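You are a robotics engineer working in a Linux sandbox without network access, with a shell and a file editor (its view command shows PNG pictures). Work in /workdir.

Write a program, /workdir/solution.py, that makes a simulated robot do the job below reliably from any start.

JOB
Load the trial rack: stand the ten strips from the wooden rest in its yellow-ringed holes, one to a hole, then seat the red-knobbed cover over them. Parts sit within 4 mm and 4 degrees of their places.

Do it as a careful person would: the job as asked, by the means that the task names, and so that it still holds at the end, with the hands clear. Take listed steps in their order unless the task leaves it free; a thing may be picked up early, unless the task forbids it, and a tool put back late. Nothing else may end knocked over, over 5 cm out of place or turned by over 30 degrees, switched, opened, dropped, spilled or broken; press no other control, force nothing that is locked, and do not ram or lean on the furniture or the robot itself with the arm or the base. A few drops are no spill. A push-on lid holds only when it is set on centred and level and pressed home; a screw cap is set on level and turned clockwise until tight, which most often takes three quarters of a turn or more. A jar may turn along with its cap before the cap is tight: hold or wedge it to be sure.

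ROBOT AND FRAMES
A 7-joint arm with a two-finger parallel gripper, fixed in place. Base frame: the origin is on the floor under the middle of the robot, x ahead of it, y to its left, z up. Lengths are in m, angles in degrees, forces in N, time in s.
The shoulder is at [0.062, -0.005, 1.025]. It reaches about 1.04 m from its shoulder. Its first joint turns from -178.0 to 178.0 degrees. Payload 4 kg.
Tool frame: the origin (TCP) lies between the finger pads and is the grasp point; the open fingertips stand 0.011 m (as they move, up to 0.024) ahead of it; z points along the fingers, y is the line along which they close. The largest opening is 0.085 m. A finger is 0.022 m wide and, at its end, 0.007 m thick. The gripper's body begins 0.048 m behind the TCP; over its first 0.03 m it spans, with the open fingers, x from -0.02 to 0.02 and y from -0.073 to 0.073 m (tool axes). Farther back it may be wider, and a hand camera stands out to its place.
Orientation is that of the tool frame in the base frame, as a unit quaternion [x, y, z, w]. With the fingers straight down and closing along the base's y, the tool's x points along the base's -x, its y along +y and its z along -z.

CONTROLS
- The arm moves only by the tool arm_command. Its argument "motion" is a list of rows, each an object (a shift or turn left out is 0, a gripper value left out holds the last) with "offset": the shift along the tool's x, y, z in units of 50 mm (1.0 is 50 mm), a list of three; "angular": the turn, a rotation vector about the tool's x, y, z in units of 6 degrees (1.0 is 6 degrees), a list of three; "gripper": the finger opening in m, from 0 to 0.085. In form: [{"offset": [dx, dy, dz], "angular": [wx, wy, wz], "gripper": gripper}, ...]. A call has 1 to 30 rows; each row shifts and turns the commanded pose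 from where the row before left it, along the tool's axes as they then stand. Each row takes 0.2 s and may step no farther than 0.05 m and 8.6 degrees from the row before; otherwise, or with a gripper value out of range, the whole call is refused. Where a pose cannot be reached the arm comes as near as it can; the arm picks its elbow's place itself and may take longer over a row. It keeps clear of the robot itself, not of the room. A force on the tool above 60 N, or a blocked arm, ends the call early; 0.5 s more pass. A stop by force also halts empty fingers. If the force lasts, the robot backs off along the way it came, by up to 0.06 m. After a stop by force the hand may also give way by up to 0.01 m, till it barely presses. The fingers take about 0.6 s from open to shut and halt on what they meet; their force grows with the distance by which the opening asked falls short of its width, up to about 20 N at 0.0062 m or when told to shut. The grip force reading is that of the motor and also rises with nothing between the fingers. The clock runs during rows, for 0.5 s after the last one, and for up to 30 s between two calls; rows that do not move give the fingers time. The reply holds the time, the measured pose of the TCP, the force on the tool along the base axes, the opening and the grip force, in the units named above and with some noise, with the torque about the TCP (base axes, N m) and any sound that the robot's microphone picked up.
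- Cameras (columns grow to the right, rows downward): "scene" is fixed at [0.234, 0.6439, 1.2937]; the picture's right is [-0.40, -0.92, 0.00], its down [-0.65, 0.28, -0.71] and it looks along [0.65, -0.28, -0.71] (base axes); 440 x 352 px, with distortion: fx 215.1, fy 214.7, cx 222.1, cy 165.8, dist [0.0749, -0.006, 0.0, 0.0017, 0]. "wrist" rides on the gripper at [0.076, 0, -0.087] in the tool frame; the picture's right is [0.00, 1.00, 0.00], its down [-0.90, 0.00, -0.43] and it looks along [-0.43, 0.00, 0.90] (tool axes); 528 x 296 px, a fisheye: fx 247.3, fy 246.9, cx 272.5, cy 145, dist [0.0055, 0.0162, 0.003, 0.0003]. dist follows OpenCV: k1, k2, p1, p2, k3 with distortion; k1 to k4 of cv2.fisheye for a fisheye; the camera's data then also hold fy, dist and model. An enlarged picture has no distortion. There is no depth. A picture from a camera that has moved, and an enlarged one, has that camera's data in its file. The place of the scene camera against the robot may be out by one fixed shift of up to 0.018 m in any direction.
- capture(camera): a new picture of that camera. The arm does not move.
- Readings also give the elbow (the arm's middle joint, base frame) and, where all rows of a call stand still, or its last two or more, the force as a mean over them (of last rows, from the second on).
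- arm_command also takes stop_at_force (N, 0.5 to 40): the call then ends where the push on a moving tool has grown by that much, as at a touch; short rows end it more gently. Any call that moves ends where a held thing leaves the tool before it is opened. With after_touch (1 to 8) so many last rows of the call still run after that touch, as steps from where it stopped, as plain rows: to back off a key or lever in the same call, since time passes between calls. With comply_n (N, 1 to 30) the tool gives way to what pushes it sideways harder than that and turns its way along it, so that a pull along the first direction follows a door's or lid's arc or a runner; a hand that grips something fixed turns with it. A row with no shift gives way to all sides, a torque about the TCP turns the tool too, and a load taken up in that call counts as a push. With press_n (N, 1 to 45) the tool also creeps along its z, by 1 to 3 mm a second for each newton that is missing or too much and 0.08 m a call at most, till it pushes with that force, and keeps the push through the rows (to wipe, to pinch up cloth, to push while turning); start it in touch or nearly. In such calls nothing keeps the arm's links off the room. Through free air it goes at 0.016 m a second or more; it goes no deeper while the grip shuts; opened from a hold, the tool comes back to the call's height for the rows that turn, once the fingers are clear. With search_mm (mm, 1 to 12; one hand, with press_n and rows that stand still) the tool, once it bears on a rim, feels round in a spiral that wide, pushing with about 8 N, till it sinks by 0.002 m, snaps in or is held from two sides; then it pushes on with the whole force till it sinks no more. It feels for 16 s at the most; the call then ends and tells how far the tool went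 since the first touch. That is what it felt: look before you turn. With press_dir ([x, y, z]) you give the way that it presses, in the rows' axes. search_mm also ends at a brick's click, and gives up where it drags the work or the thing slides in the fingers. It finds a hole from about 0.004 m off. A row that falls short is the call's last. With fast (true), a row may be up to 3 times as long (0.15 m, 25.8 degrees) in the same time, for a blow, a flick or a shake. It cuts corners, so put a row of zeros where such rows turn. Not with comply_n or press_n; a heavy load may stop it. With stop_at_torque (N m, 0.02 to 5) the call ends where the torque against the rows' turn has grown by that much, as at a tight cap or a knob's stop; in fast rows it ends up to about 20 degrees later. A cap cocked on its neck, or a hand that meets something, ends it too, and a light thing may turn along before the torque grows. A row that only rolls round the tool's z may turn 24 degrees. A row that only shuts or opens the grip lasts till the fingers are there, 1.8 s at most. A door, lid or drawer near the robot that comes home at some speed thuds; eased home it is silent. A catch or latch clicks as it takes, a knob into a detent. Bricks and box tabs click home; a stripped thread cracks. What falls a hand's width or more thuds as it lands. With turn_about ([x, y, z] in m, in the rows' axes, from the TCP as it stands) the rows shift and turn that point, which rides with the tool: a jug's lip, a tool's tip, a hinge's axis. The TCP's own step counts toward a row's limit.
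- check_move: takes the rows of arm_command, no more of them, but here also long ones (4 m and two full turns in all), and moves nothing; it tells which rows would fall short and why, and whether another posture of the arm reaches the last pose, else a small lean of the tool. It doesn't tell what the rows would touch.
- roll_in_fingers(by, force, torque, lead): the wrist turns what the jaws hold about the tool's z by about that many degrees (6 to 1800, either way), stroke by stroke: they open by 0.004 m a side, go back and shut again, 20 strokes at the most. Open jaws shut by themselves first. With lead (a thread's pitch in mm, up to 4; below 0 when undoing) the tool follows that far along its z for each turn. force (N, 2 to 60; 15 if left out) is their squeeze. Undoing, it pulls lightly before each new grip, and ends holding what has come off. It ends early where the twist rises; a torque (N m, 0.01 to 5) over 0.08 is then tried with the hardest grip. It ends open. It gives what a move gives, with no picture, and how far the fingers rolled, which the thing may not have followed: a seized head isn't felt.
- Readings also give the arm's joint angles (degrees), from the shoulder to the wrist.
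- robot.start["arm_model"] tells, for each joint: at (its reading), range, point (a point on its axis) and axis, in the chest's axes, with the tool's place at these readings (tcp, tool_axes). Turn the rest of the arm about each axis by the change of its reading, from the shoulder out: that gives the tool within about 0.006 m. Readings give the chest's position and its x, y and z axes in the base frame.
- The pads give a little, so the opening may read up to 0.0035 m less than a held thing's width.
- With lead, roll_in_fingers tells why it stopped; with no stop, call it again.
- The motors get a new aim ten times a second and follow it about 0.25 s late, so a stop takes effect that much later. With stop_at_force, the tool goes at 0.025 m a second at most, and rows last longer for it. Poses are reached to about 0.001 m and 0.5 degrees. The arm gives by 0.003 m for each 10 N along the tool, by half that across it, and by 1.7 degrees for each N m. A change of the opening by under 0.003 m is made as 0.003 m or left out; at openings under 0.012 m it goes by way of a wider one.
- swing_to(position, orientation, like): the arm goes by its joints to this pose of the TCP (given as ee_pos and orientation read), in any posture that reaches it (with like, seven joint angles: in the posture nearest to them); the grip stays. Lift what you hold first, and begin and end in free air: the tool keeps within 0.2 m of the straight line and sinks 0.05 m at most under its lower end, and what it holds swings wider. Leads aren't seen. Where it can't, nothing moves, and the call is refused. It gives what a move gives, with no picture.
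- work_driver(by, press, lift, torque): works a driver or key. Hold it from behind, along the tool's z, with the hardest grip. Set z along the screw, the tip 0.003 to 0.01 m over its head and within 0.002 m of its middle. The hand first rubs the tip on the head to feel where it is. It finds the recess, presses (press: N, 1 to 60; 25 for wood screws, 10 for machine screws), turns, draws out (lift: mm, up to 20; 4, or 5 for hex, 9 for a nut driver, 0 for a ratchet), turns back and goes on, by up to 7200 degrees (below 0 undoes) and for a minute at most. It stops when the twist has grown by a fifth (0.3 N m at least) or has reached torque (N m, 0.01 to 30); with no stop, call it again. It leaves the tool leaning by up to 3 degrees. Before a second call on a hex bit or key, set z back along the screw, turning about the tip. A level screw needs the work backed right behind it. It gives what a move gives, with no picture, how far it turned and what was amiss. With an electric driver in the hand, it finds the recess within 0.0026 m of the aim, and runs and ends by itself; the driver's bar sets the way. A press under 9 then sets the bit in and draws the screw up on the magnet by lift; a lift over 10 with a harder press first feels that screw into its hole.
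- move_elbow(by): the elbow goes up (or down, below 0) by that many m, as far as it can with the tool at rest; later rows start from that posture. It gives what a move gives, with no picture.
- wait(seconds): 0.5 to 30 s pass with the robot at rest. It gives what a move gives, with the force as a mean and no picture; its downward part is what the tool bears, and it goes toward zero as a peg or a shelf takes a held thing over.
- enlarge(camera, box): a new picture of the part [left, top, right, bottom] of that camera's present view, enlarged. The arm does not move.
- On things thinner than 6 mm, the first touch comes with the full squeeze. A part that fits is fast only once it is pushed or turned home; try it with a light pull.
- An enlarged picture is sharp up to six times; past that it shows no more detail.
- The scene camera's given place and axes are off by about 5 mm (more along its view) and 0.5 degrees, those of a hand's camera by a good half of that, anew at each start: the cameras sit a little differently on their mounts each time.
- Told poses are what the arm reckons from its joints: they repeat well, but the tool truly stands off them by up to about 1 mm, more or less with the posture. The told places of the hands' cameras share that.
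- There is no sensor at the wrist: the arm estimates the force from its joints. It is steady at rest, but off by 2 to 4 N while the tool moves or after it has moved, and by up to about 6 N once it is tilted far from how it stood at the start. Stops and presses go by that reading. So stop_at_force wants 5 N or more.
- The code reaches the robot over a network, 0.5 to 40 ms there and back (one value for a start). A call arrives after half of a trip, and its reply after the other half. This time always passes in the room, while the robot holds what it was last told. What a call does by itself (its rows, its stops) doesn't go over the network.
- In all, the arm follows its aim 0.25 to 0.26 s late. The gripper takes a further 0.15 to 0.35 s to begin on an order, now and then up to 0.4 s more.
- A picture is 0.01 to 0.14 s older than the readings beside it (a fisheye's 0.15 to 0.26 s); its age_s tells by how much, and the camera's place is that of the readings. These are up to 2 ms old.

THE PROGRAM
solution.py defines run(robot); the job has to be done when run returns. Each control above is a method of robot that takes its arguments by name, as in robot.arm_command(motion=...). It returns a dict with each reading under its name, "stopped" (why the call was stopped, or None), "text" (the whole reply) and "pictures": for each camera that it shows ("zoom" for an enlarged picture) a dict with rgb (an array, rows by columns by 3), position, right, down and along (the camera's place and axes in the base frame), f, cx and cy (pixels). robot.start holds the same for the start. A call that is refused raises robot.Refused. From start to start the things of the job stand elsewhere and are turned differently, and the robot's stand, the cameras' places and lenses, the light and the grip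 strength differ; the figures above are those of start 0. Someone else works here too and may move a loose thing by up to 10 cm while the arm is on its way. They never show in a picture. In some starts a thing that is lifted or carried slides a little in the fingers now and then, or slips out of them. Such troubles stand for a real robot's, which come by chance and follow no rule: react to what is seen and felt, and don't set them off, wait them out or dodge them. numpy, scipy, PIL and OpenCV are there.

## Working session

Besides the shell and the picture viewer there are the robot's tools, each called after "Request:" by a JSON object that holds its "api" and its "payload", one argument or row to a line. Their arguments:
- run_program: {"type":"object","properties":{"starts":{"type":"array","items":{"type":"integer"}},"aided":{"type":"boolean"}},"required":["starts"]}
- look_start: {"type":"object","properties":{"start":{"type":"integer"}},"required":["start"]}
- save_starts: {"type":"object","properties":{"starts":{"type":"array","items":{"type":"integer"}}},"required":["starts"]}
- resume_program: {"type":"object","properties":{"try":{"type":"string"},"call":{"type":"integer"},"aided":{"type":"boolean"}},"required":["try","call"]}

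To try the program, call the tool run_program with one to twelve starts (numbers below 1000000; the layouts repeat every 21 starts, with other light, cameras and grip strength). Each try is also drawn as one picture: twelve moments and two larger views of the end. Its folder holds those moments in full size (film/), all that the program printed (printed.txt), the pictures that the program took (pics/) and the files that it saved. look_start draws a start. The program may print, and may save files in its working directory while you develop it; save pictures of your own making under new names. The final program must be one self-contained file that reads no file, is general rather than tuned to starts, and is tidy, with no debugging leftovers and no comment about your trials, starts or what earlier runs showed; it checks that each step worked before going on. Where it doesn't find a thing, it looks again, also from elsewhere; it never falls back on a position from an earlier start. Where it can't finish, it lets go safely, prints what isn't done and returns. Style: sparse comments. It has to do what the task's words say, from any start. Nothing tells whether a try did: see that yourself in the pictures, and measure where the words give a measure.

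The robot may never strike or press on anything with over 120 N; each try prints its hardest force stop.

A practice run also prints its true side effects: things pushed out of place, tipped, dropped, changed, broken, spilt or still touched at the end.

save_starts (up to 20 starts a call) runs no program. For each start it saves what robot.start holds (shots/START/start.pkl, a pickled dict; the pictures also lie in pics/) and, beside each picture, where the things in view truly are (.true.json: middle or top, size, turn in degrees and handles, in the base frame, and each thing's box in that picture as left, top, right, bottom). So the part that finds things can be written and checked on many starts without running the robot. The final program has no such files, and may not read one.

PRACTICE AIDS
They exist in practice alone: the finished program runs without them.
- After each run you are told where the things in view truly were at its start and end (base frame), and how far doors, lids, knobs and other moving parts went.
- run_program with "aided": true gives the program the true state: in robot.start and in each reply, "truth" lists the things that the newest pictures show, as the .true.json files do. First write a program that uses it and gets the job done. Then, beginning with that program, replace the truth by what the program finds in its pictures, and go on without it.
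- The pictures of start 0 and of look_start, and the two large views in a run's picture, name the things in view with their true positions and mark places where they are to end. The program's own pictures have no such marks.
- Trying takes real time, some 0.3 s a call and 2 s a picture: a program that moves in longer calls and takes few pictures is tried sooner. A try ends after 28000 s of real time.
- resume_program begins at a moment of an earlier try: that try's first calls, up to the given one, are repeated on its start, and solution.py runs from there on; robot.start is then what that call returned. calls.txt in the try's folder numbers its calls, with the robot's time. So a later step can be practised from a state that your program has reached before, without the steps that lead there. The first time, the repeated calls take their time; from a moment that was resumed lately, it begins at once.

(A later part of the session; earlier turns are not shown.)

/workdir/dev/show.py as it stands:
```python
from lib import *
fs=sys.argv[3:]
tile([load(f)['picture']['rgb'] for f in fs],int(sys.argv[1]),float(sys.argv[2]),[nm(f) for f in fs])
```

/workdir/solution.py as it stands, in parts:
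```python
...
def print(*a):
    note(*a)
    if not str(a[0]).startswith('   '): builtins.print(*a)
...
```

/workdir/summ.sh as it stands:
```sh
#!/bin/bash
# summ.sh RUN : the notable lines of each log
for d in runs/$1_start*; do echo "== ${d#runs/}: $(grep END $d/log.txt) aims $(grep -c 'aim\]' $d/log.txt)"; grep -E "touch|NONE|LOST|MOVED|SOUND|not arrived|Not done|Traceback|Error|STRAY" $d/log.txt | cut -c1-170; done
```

```bash
cd /workdir; ./summ.sh 025
```

```text
== 025_start143:  841.9 END filled 3 cover z None aims 3
  56.1 SOUND ['heard: thud']
  57.2 STRAY dropped 0 [ 0.7  -0.01  0.88]
  65.0 LOST [0.6  0.32 0.9 ]
  81.3 strip [601. 163. 752.] 152 STRAY candidate 0.59 ('err', ([-22.3,  76. , -28. ]), -39.0, 0)
  81.3 strip [689. -33. 771.] 8 STRAY candidate 0.48 ('err', ([52.2, -9.5, -9. ]), -4.0, 0)
  81.3 strip [672. 114. 771.] 8 STRAY candidate 0.44 ('err', ([-49.3,  10.5,  -9. ]), 0.0, 0)
  81.3 strip [782.  -9. 752.] 26 STRAY candidate 0.40 ('err', ([ -0.8,  -6. , -14. ]), 8.0, 26)
 101.9 strip NONE STRAY
 112.8 strip NONE STRAY
 118.0 strip NONE STRAY
 124.5 strip [700. 201. 752.] 66 STRAY candidate 0.46 ('err', ([-20.59,  97.99, -28.  ]), 58.0, 0)
 124.5 strip [589.  72. 771.] 98 STRAY candidate 0.45 ('err', ([-33.59, -14.51,  -9.  ]), 87.0, 0)
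 124.5 strip [549. 258. 802.] 162 STRAY candidate 0.43 ('err', ([-74.09, 171.49,  22.  ]), -29.0, 0)
 124.5 strip [599. 278. 802.] 66 STRAY candidate 0.42 ('err', ([-24.09, 190.99,  22.  ]), 55.0, 0)
 124.5 strip [594. 252. 802.] 68 STRAY candidate 0.39 ('err', ([-28.59, 165.49,  22.  ]), 57.0, 0)
 124.5 strip [585.  64. 752.] 100 STRAY candidate 0.38 ('err', ([-41.09,   4.99, -28.  ]), -88.0, 0)
 124.5 strip [676. 217. 802.] 68 STRAY candidate 0.38 ('err', ([-44.59, 113.99,  22.  ]), 60.0, 0)
 124.5 strip [590. 290. 802.] 66 STRAY candidate 0.37 ('err', ([-32.59, 203.49,  22.  ]), 55.0, 0)
 124.5 strip [672. 238. 802.] 64 STRAY candidate 0.37 ('err', ([-48.59, 134.99,  22.  ]), 56.0, 0)
 124.5 strip [596. 241. 802.] 68 STRAY candidate 0.36 ('err', ([-26.59, 154.49,  22.  ]), 57.0, 0)
 140.6 strip NONE STRAY
 147.3 strip [591.  75. 771.] 278.6 STRAY ('err', ([-32.49, -12.29,  -9.  ]), (87.6), 0)
 160.9 strip NONE STRAY
 176.4 strip NONE STRAY
 186.9 strip [578. 341. 802.] 68 STRAY candidate 0.38 ('err', ([-45.39, 254.48,  22.  ]), 57.0, 0)
 186.9 strip [592. 375. 802.] 158 STRAY candidate 0.38 ('err', ([-30.89, 288.48,  22.  ]), -33.0, 0)
 186.9 strip [560. 270. 802.] 4 STRAY candidate 0.38 ('err', ([-62.89, 182.98,  22.  ]), -7.0, 0)
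 186.9 strip [580. 329. 802.] 102 STRAY candidate 0.37 ('err', ([-42.89, 241.98,  22.  ]), -89.0, 0)
 203.0 strip NONE STRAY
 211.7 strip [589. 379. 802.] 156.9 STRAY ('err', ([-33.65, 291.53,  22.  ]), (-34.1), 0)
 216.0 strip [591. 378. 802.] 157.1 STRAY ('err', ([-32.05, 290.93,  22.  ]), (-33.9), 0)
 226.6 STRAY touch at -2.0 [-0.8, -1.1, 1.7]
 240.5 strip NONE STRAY
 295.5 SOUND ['heard: thud']
 296.6 STRAY dropped 2 [0.54 0.1  0.97]
 302.0 LOST [0.62 0.31 0.9 ]
 318.7 strip [694. -33. 771.] 8 STRAY candidate 0.48 ('err', ([56.7, -9. , -9. ]), -4.0, 0)
 318.7 strip [782.  -9. 752.] 26 STRAY candidate 0.43 ('err', ([ -1.3,  -6.5, -14. ]), 8.0, 26)
 318.7 strip [670. 113. 771.] 8 STRAY candidate 0.42 ('err', ([-51.3,  10. ,  -9. ]), 0.0, 0)
 318.7 strip [763.  53. 771.] 96 STRAY candidate 0.38 ('err', ([ 38.7, -22. ,  -9. ]), 84.0, 0)
 335.4 strip [699. -31. 771.] 7.1 STRAY ('err', ([61.66, -6.57, -9.  ]), (-4.9), 0)
 340.1 strip [699. -30. 771.] 6.8 STRAY ('err', ([62.1 , -6.48, -9.  ]), (-5.2), 0)
 351.9 STRAY touch at -11.0 [-1.0, 0.0, 2.2]
 360.3 strip NONE STRAY
 367.6 strip [700. 201. 752.] 68 STRAY candidate 0.63 ('err', ([-20.59,  97.56, -28.  ]), 60.0, 0)
 367.6 strip [528. 106. 752.] 152 STRAY candidate 0.61 ('err', ([-3.59,  2.06,  0.  ]), 0.0, 0)
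 367.6 strip [589.  73. 771.] 98 STRAY candidate 0.47 ('err', ([-34.09, -13.94,  -9.  ]), 87.0, 0)
 367.6 strip [643. 221. 802.] 68 STRAY candidate 0.41 ('err', ([  47.91, -114.44,   12.  ]), -28.0, 90)
 367.6 strip [546. 258. 802.] 164 STRAY candidate 0.40 ('err', ([-49.09, -76.94,  12.  ]), 68.0, 90)
 367.6 strip [676. 218. 802.] 68 STRAY candidate 0.40 ('err', ([-44.59, 114.56,  22.  ]), 60.0, 0)
 367.6 strip [584.  65. 752.] 102 STRAY candidate 0.40 ('err', ([-42.09,   5.56, -28.  ]), -86.0, 0)
 367.6 strip [596. 241. 802.] 68 STRAY candidate 0.39 ('err', ([  0.91, -93.94,  12.  ]), -28.0, 90)
 367.6 strip [594. 253. 802.] 68 STRAY candidate 0.39 ('err', ([ -0.59, -82.44,  12.  ]), -28.0, 90)
 367.6 strip [684. 283. 802.] 4 STRAY candidate 0.39 ('err', ([ 88.91, -51.94,  12.  ]), 88.0, 90)
 367.6 strip [599. 278. 802.] 66 STRAY candidate 0.38 ('err', ([  3.91, -56.94,  12.  ]), -30.0, 90)
 367.6 strip [759.  74. 771.] 102 STRAY candidate 0.38 ('err', ([34.91, -0.94, -9.  ]), -90.0, 0)
 367.6 strip [654. 212. 802.] 4 STRAY candidate 0.37 ('err', ([-67.09, 108.56,  22.  ]), -4.0, 0)
 367.6 strip [590. 291. 802.] 66 STRAY candidate 0.35 ('err', ([ -4.59, -44.44,  12.  ]), -30.0, 90)
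 384.4 strip NONE STRAY
 393.4 strip [532. 103. 752.] 331.5 STRAY ('err', ([ 0.26, -1.04,  0.  ]), (-0.5), 0)
 407.0 strip [533. 104. 752.] 331.5 STRAY ('err', ([ 0.73, -0.39,  0.  ]), (-0.5), 0)
 418.5 STRAY touch at -0.2 [0.6, 0.0, 1.7]
 432.0 strip [590.  75. 771.] 278.9 STRAY ('err', ([-32.6 , -11.81,  -9.  ]), (87.9), 0)
 445.6 strip NONE STRAY
 454.1 strip [565. 282. 802.] 130 STRAY candidate 0.39 ('err', ([-29.87, -52.88,  12.  ]), 34.0, 90)
 454.1 strip [578. 342. 802.] 68 STRAY candidate 0.39 ('err', ([-17.37,   6.62,  12.  ]), -28.0, 90)
 454.1 strip [584. 325. 802.] 72 STRAY candidate 0.37 ('err', ([-11.37,  -9.88,  12.  ]), -24.0, 90)
 454.1 strip [702. 324. 802.] 132 STRAY candidate 0.37 ('err', ([107.13, -11.38,  12.  ]), 36.0, 90)
 454.1 strip [559. 280. 802.] 32 STRAY candidate 0.35 ('err', ([-35.87, -55.38,  12.  ]), -64.0, 90)
 472.4 strip [565. 280. 802.] 310.9 STRAY ('err', ([-30.39, -54.88,  12.  ]), (34.9), 90)
 485.7 strip NONE STRAY
 495.6 strip NONE STRAY
 500.1 strip NONE STRAY
 560.6 STRAY dropped 4 [0.65 0.28 0.94]
 564.2 LOST [0.64 0.3  0.9 ]
 580.9 strip [690. -33. 771.] 8 STRAY candidate 0.47 ('err', ([52.7, -9.5, -9. ]), -4.0, 0)
 580.9 strip [782.  -9. 752.] 26 STRAY candidate 0.43 ('err', ([ -1.8,  -6. , -14. ]), 8.0, 26)
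 580.9 strip [671. 114. 752.] 10 STRAY candidate 0.41 ('err', ([ 47.7,  26.5, -28. ]), -1.0, 0)
 580.9 strip [755.  97. 771.] 98 STRAY candidate 0.36 ('err', ([-28.8,  99.5,   5. ]), 80.0, 26)
 596.8 strip [696. -31. 771.] 7.1 STRAY ('err', ([59.29, -7.17, -9.  ]), (-4.9), 0)
 601.6 strip [697. -31. 771.] 6.8 STRAY ('err', ([59.53, -6.7 , -9.  ]), (-5.2), 0)
 613.4 STRAY touch at -11.0 [-1.0, -0.5, 0.7]
 621.0 strip NONE STRAY
 627.5 strip [679. 266. 802.] 156 STRAY candidate 1.01 ('err', ([1.08, 0.59, 0.  ]), 0.0, 0)
 627.5 strip [533. 105. 752.] 152 STRAY candidate 0.65 ('err', ([0.58, 0.59, 0.  ]), 0.0, 0)
 627.5 strip [701. 200. 752.] 68 STRAY candidate 0.61 ('err', ([ 22.58, -64.91, -50.  ]), -88.0, 0)
 627.5 strip [548. 259. 802.] 162 STRAY candidate 0.53 ('err', ([-47.42, -75.91,  12.  ]), 82.0, 90)
 627.5 strip [590.  73. 771.] 98 STRAY candidate 0.46 ('err', ([-33.42, -14.41,  -9.  ]), 87.0, 0)
 627.5 strip [677. 217. 802.] 66 STRAY candidate 0.43 ('err', ([ -0.92, -47.91,   0.  ]), -90.0, 0)
 627.5 strip [595. 252. 802.] 66 STRAY candidate 0.41 ('err', ([-23.42, -72.91,  12.  ]), -8.0, 90)
 627.5 strip [756.  96. 771.] 102 STRAY candidate 0.40 ('err', ([-32.92,  97.59,  12.  ]), 83.0, 12)
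 627.5 strip [675. 227. 802.] 66 STRAY candidate 0.39 ('err', ([ -3.42, -37.91,   0.  ]), -90.0, 0)
 627.5 strip [708. 290. 802.] 66 STRAY candidate 0.38 ('err', ([30.08, 24.59,  0.  ]), -90.0, 0)
 627.5 strip [643. 221. 802.] 68 STRAY candidate 0.38 ('err', ([-34.92, -44.41,   0.  ]), -88.0, 0)
 627.5 strip [599. 278. 802.] 66 STRAY candidate 0.37 ('err', ([-18.92, -46.91,  12.  ]), -8.0, 90)
 627.5 strip [685. 283. 802.] 4 STRAY candidate 0.37 ('err', ([ 6.58, 17.59,  0.  ]), 28.0, 0)
 627.5 strip [584.  65. 752.] 102 STRAY candidate 0.37 ('err', ([-41.92,   5.59, -28.  ]), -86.0, 0)
 627.5 strip [597. 241. 802.] 68 STRAY candidate 0.36 ('err', ([-81.42, -23.91,   0.  ]), -88.0, 0)
 647.3 strip [678. 265. 802.] 155.4 STRAY ('err', ([0.44, 0.14, 0.  ]), (-0.6), 0)
 651.6 strip [678. 265. 802.] 155.2 STRAY ('err', ([ 0.47, -0.05,  0.  ]), (-0.8), 0)
 662.7 STRAY touch at -1.8 [-3.5, -0.7, 2.6]
 676.6 strip [532. 104. 752.] 331.5 STRAY ('err', ([ 0.47, -0.15,  0.  ]), (-0.5), 0)
 690.1 strip [533. 104. 752.] 331.5 STRAY ('err', ([ 0.96, -0.3 ,  0.  ]), (-0.5), 0)
 701.3 STRAY touch at -0.3 [-2.4, 1.3, 0.3]
 712.7 strip NONE STRAY
 719.7 strip [679. 265. 802.] 156 STRAY candidate 0.97 ('err', ([ 0.46, -0.82,  0.  ]), 1.0, 0)
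 719.7 strip [577. 341. 802.] 68 STRAY candidate 0.42 ('err', ([-17.54,   6.18,  12.  ]), -17.0, 90)
 719.7 strip [560. 269. 802.] 4 STRAY candidate 0.37 ('err', ([-35.04, -65.82,  12.  ]), -81.0, 90)
 719.7 strip [580. 329. 802.] 104 STRAY candidate 0.37 ('err', ([-15.04,  -5.82,  12.  ]), 19.0, 90)
 719.7 strip [597. 233. 802.] 104 STRAY candidate 0.35 ('err', ([-81.54, -33.32,   0.  ]), -51.0, 0)
 719.7 strip [593. 380. 802.] 158 STRAY candidate 0.35 ('err', ([-1.54, 45.18, 12.  ]), 73.0, 90)
 739.3 strip [679. 265. 802.] 155.1 STRAY ('err', ([-0.08, -0.8 ,  0.  ]), (0.1), 0)
 743.6 strip [678. 265. 802.] 154.9 STRAY ('err', ([-0.56, -0.65,  0.  ]), (-0.1), 0)
 754.2 STRAY touch at -1.8 [-0.2, -1.7, 1.7]
 770.5 strip NONE STRAY
 777.7 strip NONE STRAY
 837.0 STRAY laid at 0.0 0.0052
 840.1 Not done: enough. 3 of 10 strips stand; the cover is not seated.
== 025_start144: 1017.1 END filled 3 cover z 0.79 aims 4
  58.8 SOUND ['heard: thud']
  60.0 STRAY dropped 0 [ 0.58 -0.14  0.88]
  73.2 LOST [0.69 0.12 0.9 ]
  89.8 strip [ 668. -144.  752.] 52 STRAY candidate 0.65 None
  89.8 strip [ 647. -116.  771.] 102 STRAY candidate 0.49 None
 106.8 strip [ 671. -142.  752.] 52.2 STRAY None
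 111.4 strip [ 671. -142.  752.] 52.3 STRAY None
 122.0 STRAY touch at 5.8 [0.5, 0.2, -0.4]
 131.4 strip [ 643. -109.  771.] 101.5 STRAY None
 136.1 strip [ 643. -109.  771.] 101.2 STRAY None
 144.6 STRAY touch at 3.7 [1.8, -0.8, 1.6]
 156.4 strip [600.  86. 802.] 90 STRAY candidate 0.38 None
 156.4 strip [696. 113. 802.] 28 STRAY candidate 0.37 None
 156.4 strip [626.  87. 802.] 90 STRAY candidate 0.37 None
 156.4 strip [567. 113. 802.] 90 STRAY candidate 0.37 None
 156.4 strip [695. 120. 802.] 152 STRAY candidate 0.36 None
 156.4 strip [651.  87. 802.] 92 STRAY candidate 0.36 None
 174.4 strip [600.  87. 802.] 93.4 STRAY None
 178.8 strip NONE STRAY
 186.4 strip NONE STRAY
 193.9 strip NONE STRAY
 201.8 strip [706. 174. 802.] 90 STRAY candidate 0.36 None
 220.0 strip NONE STRAY
 228.9 strip NONE 45
 243.5 strip [ 669. -144.  752.] 54 STRAY candidate 0.66 None
 243.5 strip [ 649. -104.  752.] 12 STRAY candidate 0.48 None
 243.5 strip [462. -70. 771.] 102 STRAY candidate 0.42 None
 243.5 strip [ 642. -121.  771.] 102 STRAY candidate 0.39 None
 260.8 strip [ 670. -142.  752.] 52.1 STRAY None
 265.6 strip [ 670. -142.  752.] 52.3 STRAY None
 276.4 STRAY touch at -0.2 [-0.3, -0.3, 1.6]
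 285.6 strip [ 638. -106.  752.] 190.3 STRAY None
 299.1 strip NONE STRAY
 317.0 strip NONE STRAY
 326.7 strip [651.  88. 802.] 92 STRAY candidate 0.37 None
 326.7 strip [715.  89. 802.] 90 STRAY candidate 0.37 None
 326.7 strip [600.  87. 802.] 92 STRAY candidate 0.37 None
 326.7 strip [708.  97. 802.] 92 STRAY candidate 0.36 None
 326.7 strip [700. 124. 802.] 58 STRAY candidate 0.36 None
 326.7 strip [694.  81. 802.] 156 STRAY candidate 0.36 None
 326.7 strip [720.  90. 802.] 90 STRAY candidate 0.35 None
 344.5 strip NONE STRAY
 349.9 strip NONE STRAY
 355.9 strip NONE STRAY
 363.9 strip [694. 173. 802.] 90 STRAY candidate 0.37 None
 363.9 strip [681. 173. 802.] 92 STRAY candidate 0.36 None
 363.9 strip [617. 172. 802.] 92 STRAY candidate 0.35 None
 380.9 strip [694. 178. 802.] 270.6 STRAY None
 394.2 strip NONE STRAY
 407.6 strip NONE STRAY
 412.8 strip NONE STRAY
 484.9 SOUND ['heard: thud, thud']
 486.0 STRAY dropped 2 [ 0.47 -0.01  0.97]
 491.4 LOST [0.66 0.12 0.9 ]
 507.6 strip [ 669. -143.  752.] 54 STRAY candidate 0.60 None
 507.6 strip [ 644. -104.  752.] 10 STRAY candidate 0.48 None
 507.6 strip [633. -73. 771.] 98 STRAY candidate 0.40 None
 507.6 strip [ 642. -122.  771.] 102 STRAY candidate 0.39 None
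 507.6 strip [462. -71. 771.] 102 STRAY candidate 0.38 None
 507.6 strip [ 619. -156.  771.] 10 STRAY candidate 0.36 None
 525.8 strip [ 670. -142.  752.] 52.1 STRAY None
 530.6 strip [ 670. -142.  752.] 52.3 STRAY None
 541.3 STRAY touch at 0.0 [0.5, -1.0, 0.7]
 550.6 MOVED wooden rest [0.557, -0.094, 0.764] -78.0 [0.551, -0.094, 0.764] -79.0
 550.6 strip NONE STRAY
 559.5 strip NONE STRAY
 568.8 strip [715.  89. 802.] 90 STRAY candidate 0.40 ('err', ([ 25.9 , -47.35,  12.  ]), -42.0, 90)
 568.8 strip [600.  87. 802.] 90 STRAY candidate 0.40 ('err', ([-89.1 , -49.35,  12.  ]), -42.0, 90)
 568.8 strip [693. 113. 802.] 28 STRAY candidate 0.39 ('err', ([  4.4 , -23.35,  12.  ]), 76.0, 90)
 568.8 strip [651.  88. 802.] 90 STRAY candidate 0.37 ('err', ([-38.1 , -48.35,  12.  ]), -42.0, 90)
 568.8 strip [702.  88. 802.] 90 STRAY candidate 0.37 ('err', ([ 12.9 , -47.85,  12.  ]), -42.0, 90)
 568.8 strip [694.  81. 802.] 154 STRAY candidate 0.36 ('err', ([  5.4 , -55.35,  12.  ]), 22.0, 90)
 568.8 strip [593. 116. 802.] 94 STRAY candidate 0.36 ('err', ([-95.6 , -20.35,  12.  ]), -38.0, 90)
 568.8 strip [721.  91. 802.] 90 STRAY candidate 0.36 ('err', ([ 31.9 , -45.35,  12.  ]), -42.0, 90)
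 568.8 strip [696.  91. 802.] 38 STRAY candidate 0.36 ('err', ([  7.4 , -45.35,  12.  ]), 86.0, 90)
 568.8 strip [625.  87. 802.] 90 STRAY candidate 0.35 ('err', ([-63.6 , -48.85,  12.  ]), -42.0, 90)
 586.0 strip NONE STRAY
 592.0 strip NONE STRAY
 599.5 strip NONE STRAY
 606.0 strip [630. 173. 802.] 92 STRAY candidate 0.36 ('err', ([-58.71,  36.67,  12.  ]), -40.0, 90)
 606.0 strip [592. 172. 802.] 90 STRAY candidate 0.35 ('err', ([-97.21,  35.67,  12.  ]), -42.0, 90)
 622.8 strip NONE STRAY
 627.5 strip [591. 176. 802.] 272.2 STRAY ('err', ([-98.  ,  39.52,  12.  ]), (-39.8), 90)
 640.7 strip NONE STRAY
 713.2 STRAY dropped 4 [0.63 0.1  0.94]
 716.9 LOST [0.63 0.12 0.9 ]
 733.2 strip [ 668. -144.  752.] 54 STRAY candidate 0.64 ('err', ([0.  , 0.12, 0.  ]), 2.0, 180)
 733.2 strip [ 644. -105.  752.] 12 STRAY candidate 0.49 ('err', ([ -5.  ,  -2.38, -14.  ]), 1.0, 27)
 733.2 strip [633. -73. 771.] 98 STRAY candidate 0.40 ('err', ([-16.5 ,  29.62,   5.  ]), 87.0, 27)
 733.2 strip [462. -71. 771.] 102 STRAY candidate 0.38 ('err', ([-35.5 ,   5.12,  -9.  ]), -88.0, 0)
 733.2 strip [ 642. -122.  771.] 102 STRAY candidate 0.37 ('err', ([ -7.  , -18.88,   5.  ]), -89.0, 27)
 733.2 strip [423. -70. 752.] 86 STRAY candidate 0.35 ('err', ([-70.5 , -22.38, -28.  ]), 73.0, 0)
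 750.2 strip [ 670. -142.  752.] 52.3 STRAY ('err', ([2.06, 2.21, 0.  ]), (0.3), 180)
 755.0 strip [ 670. -142.  752.] 52.5 STRAY ('err', ([2.17, 2.07, 0.  ]), (0.5), 180)
 765.8 STRAY touch at -0.3 [0.0, -0.8, 0.1]
 775.0 strip NONE STRAY
 783.8 strip NONE STRAY
 793.1 strip [685. 119. 802.] 176 STRAY candidate 0.96 None
 793.1 strip [600.  87. 802.] 90 STRAY candidate 0.39 None
 793.1 strip [651.  88. 802.] 92 STRAY candidate 0.39 None
 793.1 strip [594. 116. 802.] 94 STRAY candidate 0.38 None
 793.1 strip [694.  81. 802.] 156 STRAY candidate 0.37 None
 793.1 strip [702.  88. 802.] 90 STRAY candidate 0.37 None
< truncated lines 224-862 >
...1, -1.52,  9.  ]), (-0.5), 0)
3921.3 strip NONE STRAY
3937.9 strip [669.  10. 771.] 259.7 STRAY ('err', ([27.26, 61.3 , -9.  ]), (77.7), 0)
3951.6 strip NONE STRAY
3965.1 strip NONE STRAY
3972.9 strip [594.  38. 771.] 16 STRAY candidate 0.80 ('err', ([-8.07,  1.02,  9.  ]), -1.0, 0)
3972.9 strip [661. 123. 802.] 156 STRAY candidate 0.52 ('err', ([59.43, 86.02, 40.  ]), -41.0, 0)
3972.9 strip [674.  16. 771.] 82 STRAY candidate 0.51 ('err', ([32.43, 66.52, -9.  ]), 80.0, 0)
3972.9 strip [717. 143. 752.] 68 STRAY candidate 0.46 ('err', ([ 41.93, -94.48, -29.  ]), -18.0, 44)
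3972.9 strip [510.  42. 771.] 82 STRAY candidate 0.42 ('err', ([-39.57,  18.52,  -9.  ]), -87.0, 0)
3972.9 strip [588. 152. 802.] 160 STRAY candidate 0.39 ('err', ([ 32.93, 105.02,  22.  ]), -13.0, 0)
3972.9 strip [685. 161. 802.] 38 STRAY candidate 0.38 ('err', ([  9.93, -75.98,  21.  ]), -48.0, 44)
3972.9 strip [704. 221. 802.] 156 STRAY candidate 0.36 ('err', ([ 29.43, -16.48,  21.  ]), 70.0, 44)
3972.9 strip [596. 178. 802.] 156 STRAY candidate 0.35 ('err', ([-78.57, -59.48,  21.  ]), 70.0, 44)
3989.2 strip [596.  36. 771.] 197.2 STRAY ('err', ([-6.48, -1.27,  9.  ]), (0.2), 0)
4002.3 strip NONE STRAY
4021.7 strip NONE STRAY
4029.3 strip NONE STRAY
4037.4 strip [664. 288. 802.] 92 STRAY candidate 0.89 ('err', ([-8.64, -4.89,  0.  ]), -1.0, 0)
4037.4 strip [760. 260. 802.] 68 STRAY candidate 0.54 ('err', ([ 86.86, -32.89,   0.  ]), -25.0, 0)
4037.4 strip [704. 126. 802.] 66 STRAY candidate 0.44 ('err', ([  28.86, -111.39,   21.  ]), -20.0, 44)
4037.4 strip [709. 123. 752.] 66 STRAY candidate 0.39 ('err', ([  33.86, -113.89,  -29.  ]), -20.0, 44)
4037.4 strip [728. 184. 802.] 68 STRAY candidate 0.37 ('err', ([ 52.86, -53.39,  21.  ]), -18.0, 44)
4037.4 strip [745. 225. 802.] 68 STRAY candidate 0.35 ('err', ([ 69.86, -12.39,  21.  ]), -18.0, 44)
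4053.7 strip NONE STRAY
4058.9 strip NONE STRAY
4093.8    touch at 1.4 [-2.0, -4.8, -0.8]
4103.7    touch at 1.8 [0.0, -1.2, 0.1]
4111.6    touch at -1.7 [-1.3, -2.5, -0.8]
4119.7    touch at 2.0 [-0.2, -3.0, -0.1]
4127.7    touch at -0.8 [2.7, -3.2, -1.5]
4135.7    touch at -0.7 [0.0, -0.9, -3.6]
4154.8 STRAY laid at 0.0 0.0052
4167.8 strip [596.  36. 771.] 16 STRAY candidate 0.86 ('err', ([-6.  , -1.08,  9.  ]), -1.0, 0)
4167.8 strip [674.  17. 771.] 80 STRAY candidate 0.43 ('err', ([ 71.5 , -20.08,   9.  ]), 63.0, 0)
4167.8 strip [510.  40. 771.] 80 STRAY candidate 0.42 ('err', ([-40.5 ,  17.42,  -9.  ]), -89.0, 0)
4167.8 strip [600.  59. 752.] 172 STRAY candidate 0.40 ('err', ([ -2.  ,  21.92, -10.  ]), -25.0, 0)
4167.8 strip [439. -11. 752.] 90 STRAY candidate 0.37 ('err', ([-101.5 ,   20.92,  -28.  ]), -78.0, 0)
4184.2 strip [596.  35. 771.] 196.5 STRAY ('err', ([-6.39, -1.71,  9.  ]), (-0.5), 0)
4197.4 strip NONE STRAY
4213.9 strip [669.   9. 771.] 258.0 STRAY ('err', ([28.88, 61.26, -9.  ]), (77.0), 0)
4227.6 strip NONE STRAY
4241.2 strip NONE STRAY
4249.0 strip [599.  39. 771.] 16 STRAY candidate 0.79 ('err', ([-3.5 ,  2.47,  9.  ]), -1.0, 0)
4249.0 strip [663. 123. 802.] 158 STRAY candidate 0.53 ('err', ([60.5 , 85.97, 40.  ]), -39.0, 0)
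4249.0 strip [717. 142. 752.] 68 STRAY candidate 0.50 ('err', ([ 42.  , -94.53, -29.  ]), -18.0, 44)
4249.0 strip [675.  15. 771.] 82 STRAY candidate 0.50 ('err', ([34.5 , 67.47, -9.  ]), 81.0, 0)
4249.0 strip [511.  41. 771.] 82 STRAY candidate 0.45 ('err', ([-39.5 ,  18.47,  -9.  ]), -87.0, 0)
4249.0 strip [588. 152. 802.] 160 STRAY candidate 0.40 ('err', ([ 32.5 , 105.47,  22.  ]), -13.0, 0)
4249.0 strip [597. 177. 802.] 156 STRAY candidate 0.38 ('err', ([-78.5 , -59.53,  21.  ]), 70.0, 44)
4249.0 strip [667. -30. 771.] 82 STRAY candidate 0.37 ('err', ([27.  , 22.47, -9.  ]), 81.0, 0)
4249.0 strip [665. 149. 802.] 158 STRAY candidate 0.37 ('err', ([-10.  , -88.03,  21.  ]), 72.0, 44)
4249.0 strip [599. 192. 802.] 120 STRAY candidate 0.36 ('err', ([-76.  , -45.03,  21.  ]), 34.0, 44)
4249.0 strip [617. 184. 802.] 120 STRAY candidate 0.36 ('err', ([-58.5 , -52.53,  21.  ]), 34.0, 44)
4249.0 strip [671. 234. 802.] 156 STRAY candidate 0.35 ('err', ([-4.  , -2.53, 21.  ]), 70.0, 44)
4249.0 strip [685. 194. 802.] 158 STRAY candidate 0.35 ('err', ([ 10.  , -42.53,  21.  ]), 72.0, 44)
4264.6 strip [596.  36. 771.] 197.9 STRAY ('err', ([-6.2 , -1.33,  9.  ]), (0.9), 0)
4277.7 strip NONE STRAY
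4297.1 strip NONE STRAY
4306.0 strip NONE STRAY
4313.0 strip [665. 289. 802.] 92 STRAY candidate 0.90 ('err', ([-8.5 , -4.48,  0.  ]), -1.0, 0)
4313.0 strip [760. 261. 802.] 68 STRAY candidate 0.47 ('err', ([ 87.  , -31.98,   0.  ]), -25.0, 0)
4313.0 strip [709. 123. 752.] 70 STRAY candidate 0.43 ('err', ([  33.5 , -114.48,  -29.  ]), -16.0, 44)
4313.0 strip [700. 127. 802.] 80 STRAY candidate 0.38 ('err', ([  25.  , -110.48,   21.  ]), -6.0, 44)
4313.0 strip [739. 195. 752.] 66 STRAY candidate 0.37 ('err', ([ 63.5 , -41.98, -29.  ]), -20.0, 44)
4328.6 strip NONE STRAY
4335.3 strip NONE STRAY
4370.1    touch at 2.2 [1.6, -0.9, -1.6]
4379.7    touch at 2.0 [1.0, -2.5, -4.8]
4387.9    touch at 1.7 [1.6, -0.8, -2.5]
4396.0    touch at 2.5 [2.0, -2.4, -1.5]
4404.3    touch at 2.4 [1.2, -0.7, 0.8]
4412.2    touch at -0.9 [0.2, -2.9, -1.4]
4431.3 STRAY laid at 0.0 0.0052
4443.9 strip [597.  36. 771.] 16 STRAY candidate 0.84 ('err', ([-5.  , -1.08,  9.  ]), -1.0, 0)
4443.9 strip [674.  16. 771.] 80 STRAY candidate 0.57 ('err', ([ 71.5 , -20.58,   9.  ]), 63.0, 0)
4443.9 strip [510.  41. 771.] 80 STRAY candidate 0.45 ('err', ([-40.  ,  18.42,  -9.  ]), -89.0, 0)
4443.9 strip [599.  59. 752.] 172 STRAY candidate 0.39 ('err', ([ -3.  ,  21.92, -10.  ]), -25.0, 0)
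4443.9 strip [439. -11. 752.] 90 STRAY candidate 0.36 ('err', ([-101.  ,   20.92,  -28.  ]), -78.0, 0)
4459.4 strip [596.  35. 771.] 196.5 STRAY ('err', ([-6.36, -1.58,  9.  ]), (-0.5), 0)
4472.5 strip NONE STRAY
4488.9 strip [669.   8. 771.] 257.8 STRAY ('err', ([30.72, 60.28, -9.  ]), (75.8), 0)
4502.6 strip NONE STRAY
4516.2 strip NONE STRAY
4524.0 strip [598.  39. 771.] 16 STRAY candidate 0.80 ('err', ([-4.05,  2.08,  9.  ]), -1.0, 0)
4524.0 strip [662. 123. 802.] 158 STRAY candidate 0.50 ('err', ([59.95, 86.08, 40.  ]), -39.0, 0)
4524.0 strip [674.  15. 771.] 82 STRAY candidate 0.47 ('err', ([ 72.45, -21.92,   9.  ]), 65.0, 0)
4524.0 strip [510.  41. 771.] 82 STRAY candidate 0.45 ('err', ([-39.55,  18.08,  -9.  ]), -87.0, 0)
4524.0 strip [717. 143. 752.] 68 STRAY candidate 0.45 ('err', ([ 41.95, -94.42, -29.  ]), -18.0, 44)
4524.0 strip [587. 153. 802.] 160 STRAY candidate 0.39 ('err', ([ 31.95, 105.58,  22.  ]), -13.0, 0)
4524.0 strip [667. -27. 771.] 82 STRAY candidate 0.37 ('err', ([29.45, 24.58, -9.  ]), 80.0, 0)
4524.0 strip [684. 161. 802.] 40 STRAY candidate 0.37 ('err', ([  9.45, -76.42,  21.  ]), -46.0, 44)
4524.0 strip [612. 212. 802.] 158 STRAY candidate 0.36 ('err', ([-63.05, -24.92,  21.  ]), 72.0, 44)
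4524.0 strip [616. 185. 802.] 120 STRAY candidate 0.35 ('err', ([-58.55, -52.42,  21.  ]), 34.0, 44)
4540.1 strip [596.  36. 771.] 197.4 STRAY ('err', ([-6.41, -1.48,  9.  ]), (0.4), 0)
4553.2 strip NONE STRAY
4572.7 strip NONE STRAY
4580.3 strip NONE STRAY
4588.5 strip [664. 288. 802.] 92 STRAY candidate 0.87 ('err', ([-8.6 , -4.77,  0.  ]), -1.0, 0)
4588.5 strip [760. 261. 802.] 68 STRAY candidate 0.58 ('err', ([ 86.9 , -32.27,   0.  ]), -25.0, 0)
4588.5 strip [704. 126. 802.] 66 STRAY candidate 0.43 ('err', ([  28.9 , -111.27,   21.  ]), -20.0, 44)
4588.5 strip [709. 123. 752.] 66 STRAY candidate 0.40 ('err', ([  33.9 , -113.77,  -29.  ]), -20.0, 44)
4588.5 strip [604. 203. 802.] 94 STRAY candidate 0.36 ('err', ([-70.6 , -34.27,  21.  ]), 8.0, 44)
4588.5 strip [696. 199. 802.] 158 STRAY candidate 0.36 ('err', ([ 20.9 , -38.27,  21.  ]), 72.0, 44)
4588.5 strip [715. 245. 802.] 158 STRAY candidate 0.35 ('err', ([40.4 ,  7.73, 21.  ]), 72.0, 44)
4588.5 strip [721. 168. 802.] 68 STRAY candidate 0.35 ('err', ([ 46.4 , -68.77,  21.  ]), -18.0, 44)
4605.4 strip NONE STRAY
4610.4 strip NONE STRAY
4645.1    touch at 2.3 [1.0, -2.7, -2.3]
4655.1    touch at 2.3 [0.2, -3.1, -2.8]
4663.1    touch at -1.5 [-0.6, -3.5, -2.6]
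4671.3    touch at 3.0 [1.6, -0.7, -3.3]
4681.1    touch at 0.0 [1.6, -2.7, -1.8]
4689.2    touch at 0.2 [3.3, -2.5, -2.1]
4708.3 STRAY laid at 0.0 0.0052
4720.6 strip [598.  36. 771.] 16 STRAY candidate 0.84 ('err', ([-4.5 , -1.08,  9.  ]), -1.0, 0)
4720.6 strip [674.  16. 771.] 82 STRAY candidate 0.64 ('err', ([ 71.5 , -20.58,   9.  ]), 65.0, 0)
4720.6 strip [510.  41. 771.] 80 STRAY candidate 0.48 ('err', ([-40.  ,  18.42,  -9.  ]), -89.0, 0)
4720.6 strip [601.  58. 752.] 172 STRAY candidate 0.41 ('err', ([ -1.  ,  21.42, -10.  ]), -25.0, 0)
4720.6 strip [439. -15. 752.] 82 STRAY candidate 0.39 ('err', ([-101.  ,   17.42,  -28.  ]), -86.0, 0)
4720.6 strip [659. -75. 771.] 80 STRAY candidate 0.36 ('err', ([ 22.  , -22.58,  -9.  ]), 78.0, 0)
4737.4 strip [596.  36. 771.] 196.6 STRAY ('err', ([-6.1 , -1.48,  9.  ]), (-0.4), 0)
4750.6 strip NONE STRAY
4767.1 strip [669.   7. 771.] 259.7 STRAY ('err', ([31.71, 58.8 , -9.  ]), (77.7), 0)
4780.9 strip NONE STRAY
4794.3 strip NONE STRAY
4802.1 strip [598.  39. 771.] 16 STRAY candidate 0.83 ('err', ([-3.56,  2.23,  9.  ]), -1.0, 0)
4802.1 strip [717. 142. 752.] 68 STRAY candidate 0.56 ('err', ([ 41.94, -94.77, -29.  ]), -18.0, 44)
4802.1 strip [661. 122. 802.] 160 STRAY candidate 0.54 ('err', ([59.44, 84.73, 40.  ]), -37.0, 0)
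4802.1 strip [674.  15. 771.] 82 STRAY candidate 0.51 ('err', ([ 72.44, -21.77,   9.  ]), 65.0, 0)
4802.1 strip [510.  41. 771.] 82 STRAY candidate 0.43 ('err', ([-39.56,  18.23,  -9.  ]), -87.0, 0)
4802.1 strip [587. 152. 802.] 160 STRAY candidate 0.40 ('err', ([ 32.44, 105.23,  22.  ]), -13.0, 0)
4802.1 strip [667. -27. 771.] 82 STRAY candidate 0.38 ('err', ([30.44, 24.73, -9.  ]), 80.0, 0)
4802.1 strip [704. 221. 802.] 156 STRAY candidate 0.36 ('err', ([ 29.44, -16.27,  21.  ]), 70.0, 44)
4802.1 strip [612. 212. 802.] 158 STRAY candidate 0.36 ('err', ([-63.06, -24.77,  21.  ]), 72.0, 44)
4802.1 strip [596. 178. 802.] 156 STRAY candidate 0.36 ('err', ([-79.06, -59.27,  21.  ]), 70.0, 44)
4802.1 strip [666. 149. 802.] 156 STRAY candidate 0.36 ('err', ([ -9.06, -88.27,  21.  ]), 70.0, 44)
4802.1 strip [685. 161. 802.] 40 STRAY candidate 0.35 ('err', ([  9.94, -76.27,  21.  ]), -46.0, 44)
4802.1 strip [606. 234. 802.] 156 STRAY candidate 0.35 ('err', ([-69.06,  -2.77,  21.  ]), 70.0, 44)
4818.4 strip [596.  36. 771.] 197.2 STRAY ('err', ([-6.41, -1.44,  9.  ]), (0.2), 0)
4831.5 strip NONE STRAY
4846.9 strip NONE STRAY
4855.8 strip NONE STRAY
4866.9 strip [664. 289. 802.] 92 STRAY candidate 0.92 ('err', ([-8.62, -4.46,  0.  ]), -1.0, 0)
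4866.9 strip [758. 257. 802.] 68 STRAY candidate 0.45 ('err', ([83.38, 20.04, 21.  ]), -18.0, 44)
4866.9 strip [709. 124. 752.] 70 STRAY candidate 0.43 ('err', ([  33.88, -113.46,  -29.  ]), -16.0, 44)
4866.9 strip [726. 166. 752.] 66 STRAY candidate 0.41 ('err', ([ 51.38, -71.46, -29.  ]), -20.0, 44)
4866.9 strip [604. 203. 802.] 94 STRAY candidate 0.39 ('err', ([-71.12, -33.96,  21.  ]), 8.0, 44)
4866.9 strip [715. 245. 802.] 158 STRAY candidate 0.37 ('err', ([40.38,  8.04, 21.  ]), 72.0, 44)
4866.9 strip [633. 293. 802.] 156 STRAY candidate 0.36 ('err', ([-39.62,  -0.46,   0.  ]), 63.0, 0)
4866.9 strip [700. 127. 802.] 82 STRAY candidate 0.35 ('err', ([  25.38, -109.96,   21.  ]), -4.0, 44)
4884.1 strip NONE STRAY
4889.4 strip NONE STRAY
4923.7    touch at 1.7 [1.8, -3.9, -1.1]
4933.6    touch at 2.2 [1.3, -2.2, -0.5]
4943.6    touch at 1.5 [1.8, -1.7, -2.0]
4951.9    touch at 3.2 [0.6, -3.6, -3.6]
4961.8    touch at 1.2 [2.8, -3.6, -2.7]
4970.0    touch at 3.1 [1.7, 1.0, -0.3]
4989.1 STRAY laid at 0.0 0.0052
5001.5 strip [597.  36. 771.] 16 STRAY candidate 0.84 ('err', ([-5.  , -1.08,  9.  ]), -1.0, 0)
5001.5 strip [674.  16. 771.] 80 STRAY candidate 0.61 ('err', ([ 71.5 , -21.08,   9.  ]), 63.0, 0)
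5001.5 strip [510.  41. 771.] 80 STRAY candidate 0.44 ('err', ([-40.  ,  18.42,  -9.  ]), -89.0, 0)
5001.5 strip [600.  59. 752.] 172 STRAY candidate 0.40 ('err', ([ -2.5 ,  21.92, -10.  ]), -25.0, 0)
5001.5 strip [440.  -8. 752.] 96 STRAY candidate 0.40 ('err', ([-100.5 ,   23.92,  -28.  ]), -72.0, 0)
5001.5 strip [660. -72. 771.] 80 STRAY candidate 0.38 ('err', ([ 25.5 , -19.58,  -9.  ]), 72.0, 0)
5018.6 strip [596.  35. 771.] 196.6 STRAY ('err', ([-6.2 , -1.78,  9.  ]), (-0.4), 0)
5031.8 strip NONE STRAY
5048.2 strip NONE STRAY
5054.7 strip NONE STRAY
5062.5 strip [598.  39. 771.] 16 STRAY candidate 0.79 ('err', ([-4.  ,  2.15,  9.  ]), -1.0, 0)
5062.5 strip [717. 141. 752.] 68 STRAY candidate 0.58 ('err', ([ 41.5 , -95.85, -29.  ]), -18.0, 44)
5062.5 strip [662. 122. 802.] 158 STRAY candidate 0.54 ('err', ([59.5 , 85.15, 40.  ]), -39.0, 0)
5062.5 strip [675.  16. 771.] 82 STRAY candidate 0.50 ('err', ([ 72.5 , -21.35,   9.  ]), 65.0, 0)
5062.5 strip [511.  42. 771.] 82 STRAY candidate 0.46 ('err', ([-39.5 ,  18.65,  -9.  ]), -87.0, 0)
5062.5 strip [667. -29. 771.] 82 STRAY candidate 0.40 ('err', ([33.  , 22.65, -9.  ]), 74.0, 0)
5062.5 strip [597. 178. 802.] 156 STRAY candidate 0.38 ('err', ([-78.5 , -59.35,  21.  ]), 70.0, 44)
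5062.5 strip [582. 155. 802.] 160 STRAY candidate 0.37 ('err', ([ 26.5 , 107.65,  22.  ]), -13.0, 0)
5062.5 strip [612. 212. 802.] 158 STRAY candidate 0.36 ('err', ([-63.5 , -24.85,  21.  ]), 72.0, 44)
5062.5 strip [685. 195. 802.] 158 STRAY candidate 0.35 ('err', ([  9.5 , -42.35,  21.  ]), 72.0, 44)
5079.1 strip [596.  36. 771.] 197.1 STRAY ('err', ([-6.33, -1.32,  9.  ]), (0.1), 0)
5092.2 strip NONE STRAY
5107.6 strip NONE STRAY
5116.4 strip NONE STRAY
5127.5 strip [665. 288. 802.] 92 STRAY candidate 0.90 ('err', ([-8.49, -4.62,  0.  ]), -1.0, 0)
5127.5 strip [758. 255. 802.] 68 STRAY candidate 0.46 ('err', ([83.01, 18.38, 21.  ]), -18.0, 44)
5127.5 strip [709. 123. 752.] 70 STRAY candidate 0.45 ('err', ([  34.01, -113.62,  -29.  ]), -16.0, 44)
5127.5 strip [730. 174. 752.] 66 STRAY candidate 0.39 ('err', ([ 55.01, -63.12, -29.  ]), -20.0, 44)
5127.5 strip [604. 203. 802.] 94 STRAY candidate 0.37 ('err', ([-70.99, -34.12,  21.  ]), 8.0, 44)
5127.5 strip [701. 126. 802.] 82 STRAY candidate 0.36 ('err', ([  25.51, -110.62,   21.  ]), -4.0, 44)
5127.5 strip [634. 292. 802.] 156 STRAY candidate 0.36 ('err', ([-39.49,  -0.62,   0.  ]), 63.0, 0)
5127.5 strip [730. 280. 802.] 156 STRAY candidate 0.35 ('err', ([ 57.01, -13.12,   0.  ]), 63.0, 0)
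5127.5 strip [716. 245. 802.] 156 STRAY candidate 0.35 ('err', ([40.51,  8.38, 21.  ]), 70.0, 44)
5144.4 strip NONE STRAY
5149.7 strip [711. 131. 752.] 247.5 STRAY ('err', ([  36.35, -106.34,  -29.  ]), (-18.5), 44)
5163.6 strip NONE STRAY
5197.8    touch at 1.6 [0.5, -3.6, -1.0]
5205.7    touch at 1.5 [0.5, -2.7, -2.6]
5213.9    touch at 1.7 [2.9, -2.3, -2.7]
5222.2    touch at 2.3 [0.4, -1.1, 0.4]
5230.2    touch at 2.4 [1.2, -2.1, 0.1]
5238.3    touch at -0.4 [1.0, -1.2, -2.1]
5257.8 STRAY laid at 0.0 0.0052
5260.3 Not done: the strips do not go into their holes. 0 of 10 strips stand; the cover is not seated.
```

```bash
cd /workdir; grep -B9 -A3 "179 find_rest" runs/015_start107/log.txt | cut -c1-150; grep -E "^[0-9]+ (40[0-9]|41[0-9]|42[0-5]|65[0-9]|66[0-9])\." runs/025_start143/calls.txt | tr '\n' ';'; cd dev; python3 show.py 4 0.55 $(ls ../runs/025_start143/v*take_stray.pkl | head -16)
```

```text
 313.7       stub: sides 0.61 top 0.70 at 20.2 [0.2 0.1]
 322.1   [162 take_strip]
 322.1 strip [633. -95. 780.] -6.7 45 ('err', array([ 0.86, -0.54,  0.  ]), np.float64(-0.7), 0)
 335.6   [170 aim]
 335.6       held: sides 0.59 end 0.58 tip 0.57 [-0.17  0.69  1.7   2.6 ]
 335.6 held lean 44.4 tip-hole [ 0.99  0.05 25.15] ('err', array([ 0.67,  0.64, -0.59]), 90)
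 342.3    released at 41.9
 345.7   [175 stands]
 345.7       stub: sides 0.61 top 0.74 at 20.7 [0.8 0.8]
 352.7   [179 find_rest]
 352.7 rest [ 686. -102.  758.] 174.2 1 ('err', array([ 0.61, -1.64, -0.  ]), 0.2, 0)
 358.8   [183 take_strip]
 358.8 strip [741. -49. 780.] -7.3 45 ('err', array([ 0.22, -0.19,  0.  ]), np.float64(-0.3), 0)
179 404.9 s swing_to;180 407.0 s arm_command;181 407.0 s enlarge;182 409.8 s arm_command;183 416.3 s arm_command;184 418.5 s arm_command;185 419.6 s arm_command;186 420.7 s arm_command;187 422.6 s arm_command;289 651.6 s arm_command;290 651.6 s enlarge;291 653.9 s arm_command;292 660.4 s arm_command;293 662.7 s arm_command;294 668.2 s arm_command;295 669.3 s arm_command;
```

View /workdir/m1.png

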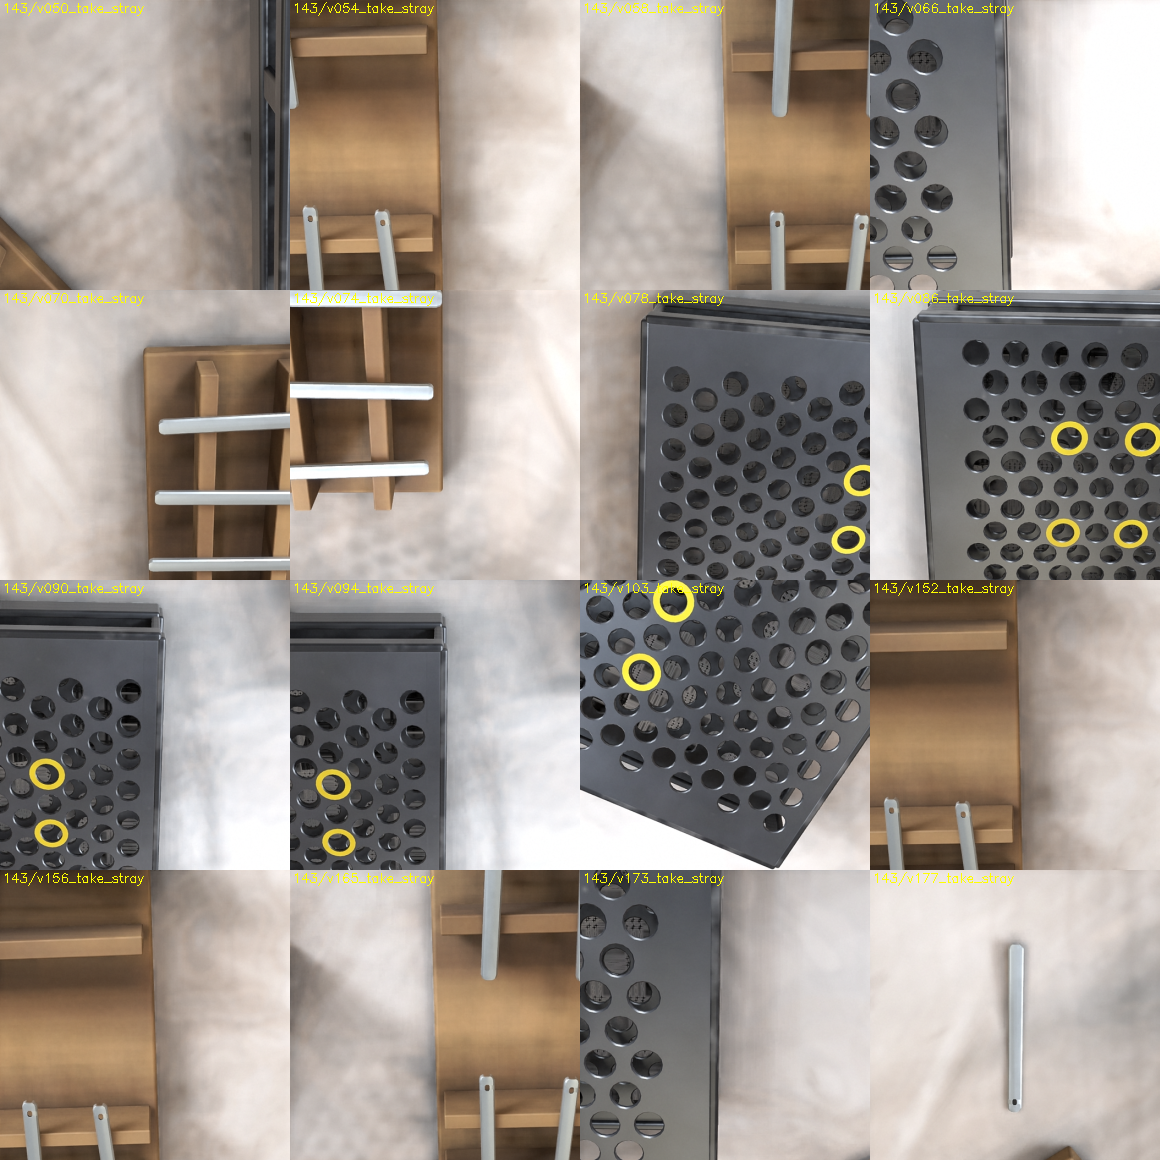

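```bash
cd /workdir; cat src/a_core.py src/b_vision.py src/c_task.py | grep -v '# DEV$' > solution.py; cat >> solution.py <<'E'


def run(robot):
    import re
    p0 = np.array(robot.start['ee_pos'])
    def go(rows, tag, **o):
        r = robot.arm_command(motion=rows, **o)
        print(tag, 'z %.1f' % (r['ee_pos'][2] * 1e3), 'gap %.1f' % (r['finger_gap'] * 1e3), 'F', r['wrist_force'], r['gripper_force'], r['stopped'])
        return r
    def dz(d, n): return [{'offset': [0, 0, d / n / 0.05]}] * n
    def truth():
        r = robot.capture(camera='wrist')
        T = [t for t in r['truth'] if t['name'] == 'test strip' and np.linalg.norm(np.array(t['centre'])[:2] - p0[:2]) < 0.05]
        print('   ', [(t['centre'], t['yaw'], t['tilt']) for t in T])
    print(p0); truth()
    r = go(dz(p0[2] - 0.782, 6), 'down')
    for extra in (0, 0.001, 0.002, 0.004):
        r = go(dz(0.016, 16), 'feel', stop_at_force=9)
        if extra: go(dz(extra, 2), 'extra %g' % extra)
        r = go([{'gripper': 0}], 'shut')
        r = go(dz(-0.008, 4), 'lift'); truth()
        if r['finger_gap'] > 0.001: go(dz(0.007, 4), 'back')
        go([{'gripper': 0.013}], 'open')
        if r['finger_gap'] > 0.001: go(dz(-0.007, 4), 'up')
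    r = go(dz(0.016, 16), 'feel', stop_at_force=9)
    go([{}] * 5, 'press', press_n=8)
    r = go([{'gripper': 0}], 'shut')
    r = go(dz(-0.008, 4), 'lift'); truth()
E
```

```text
(no output)
```

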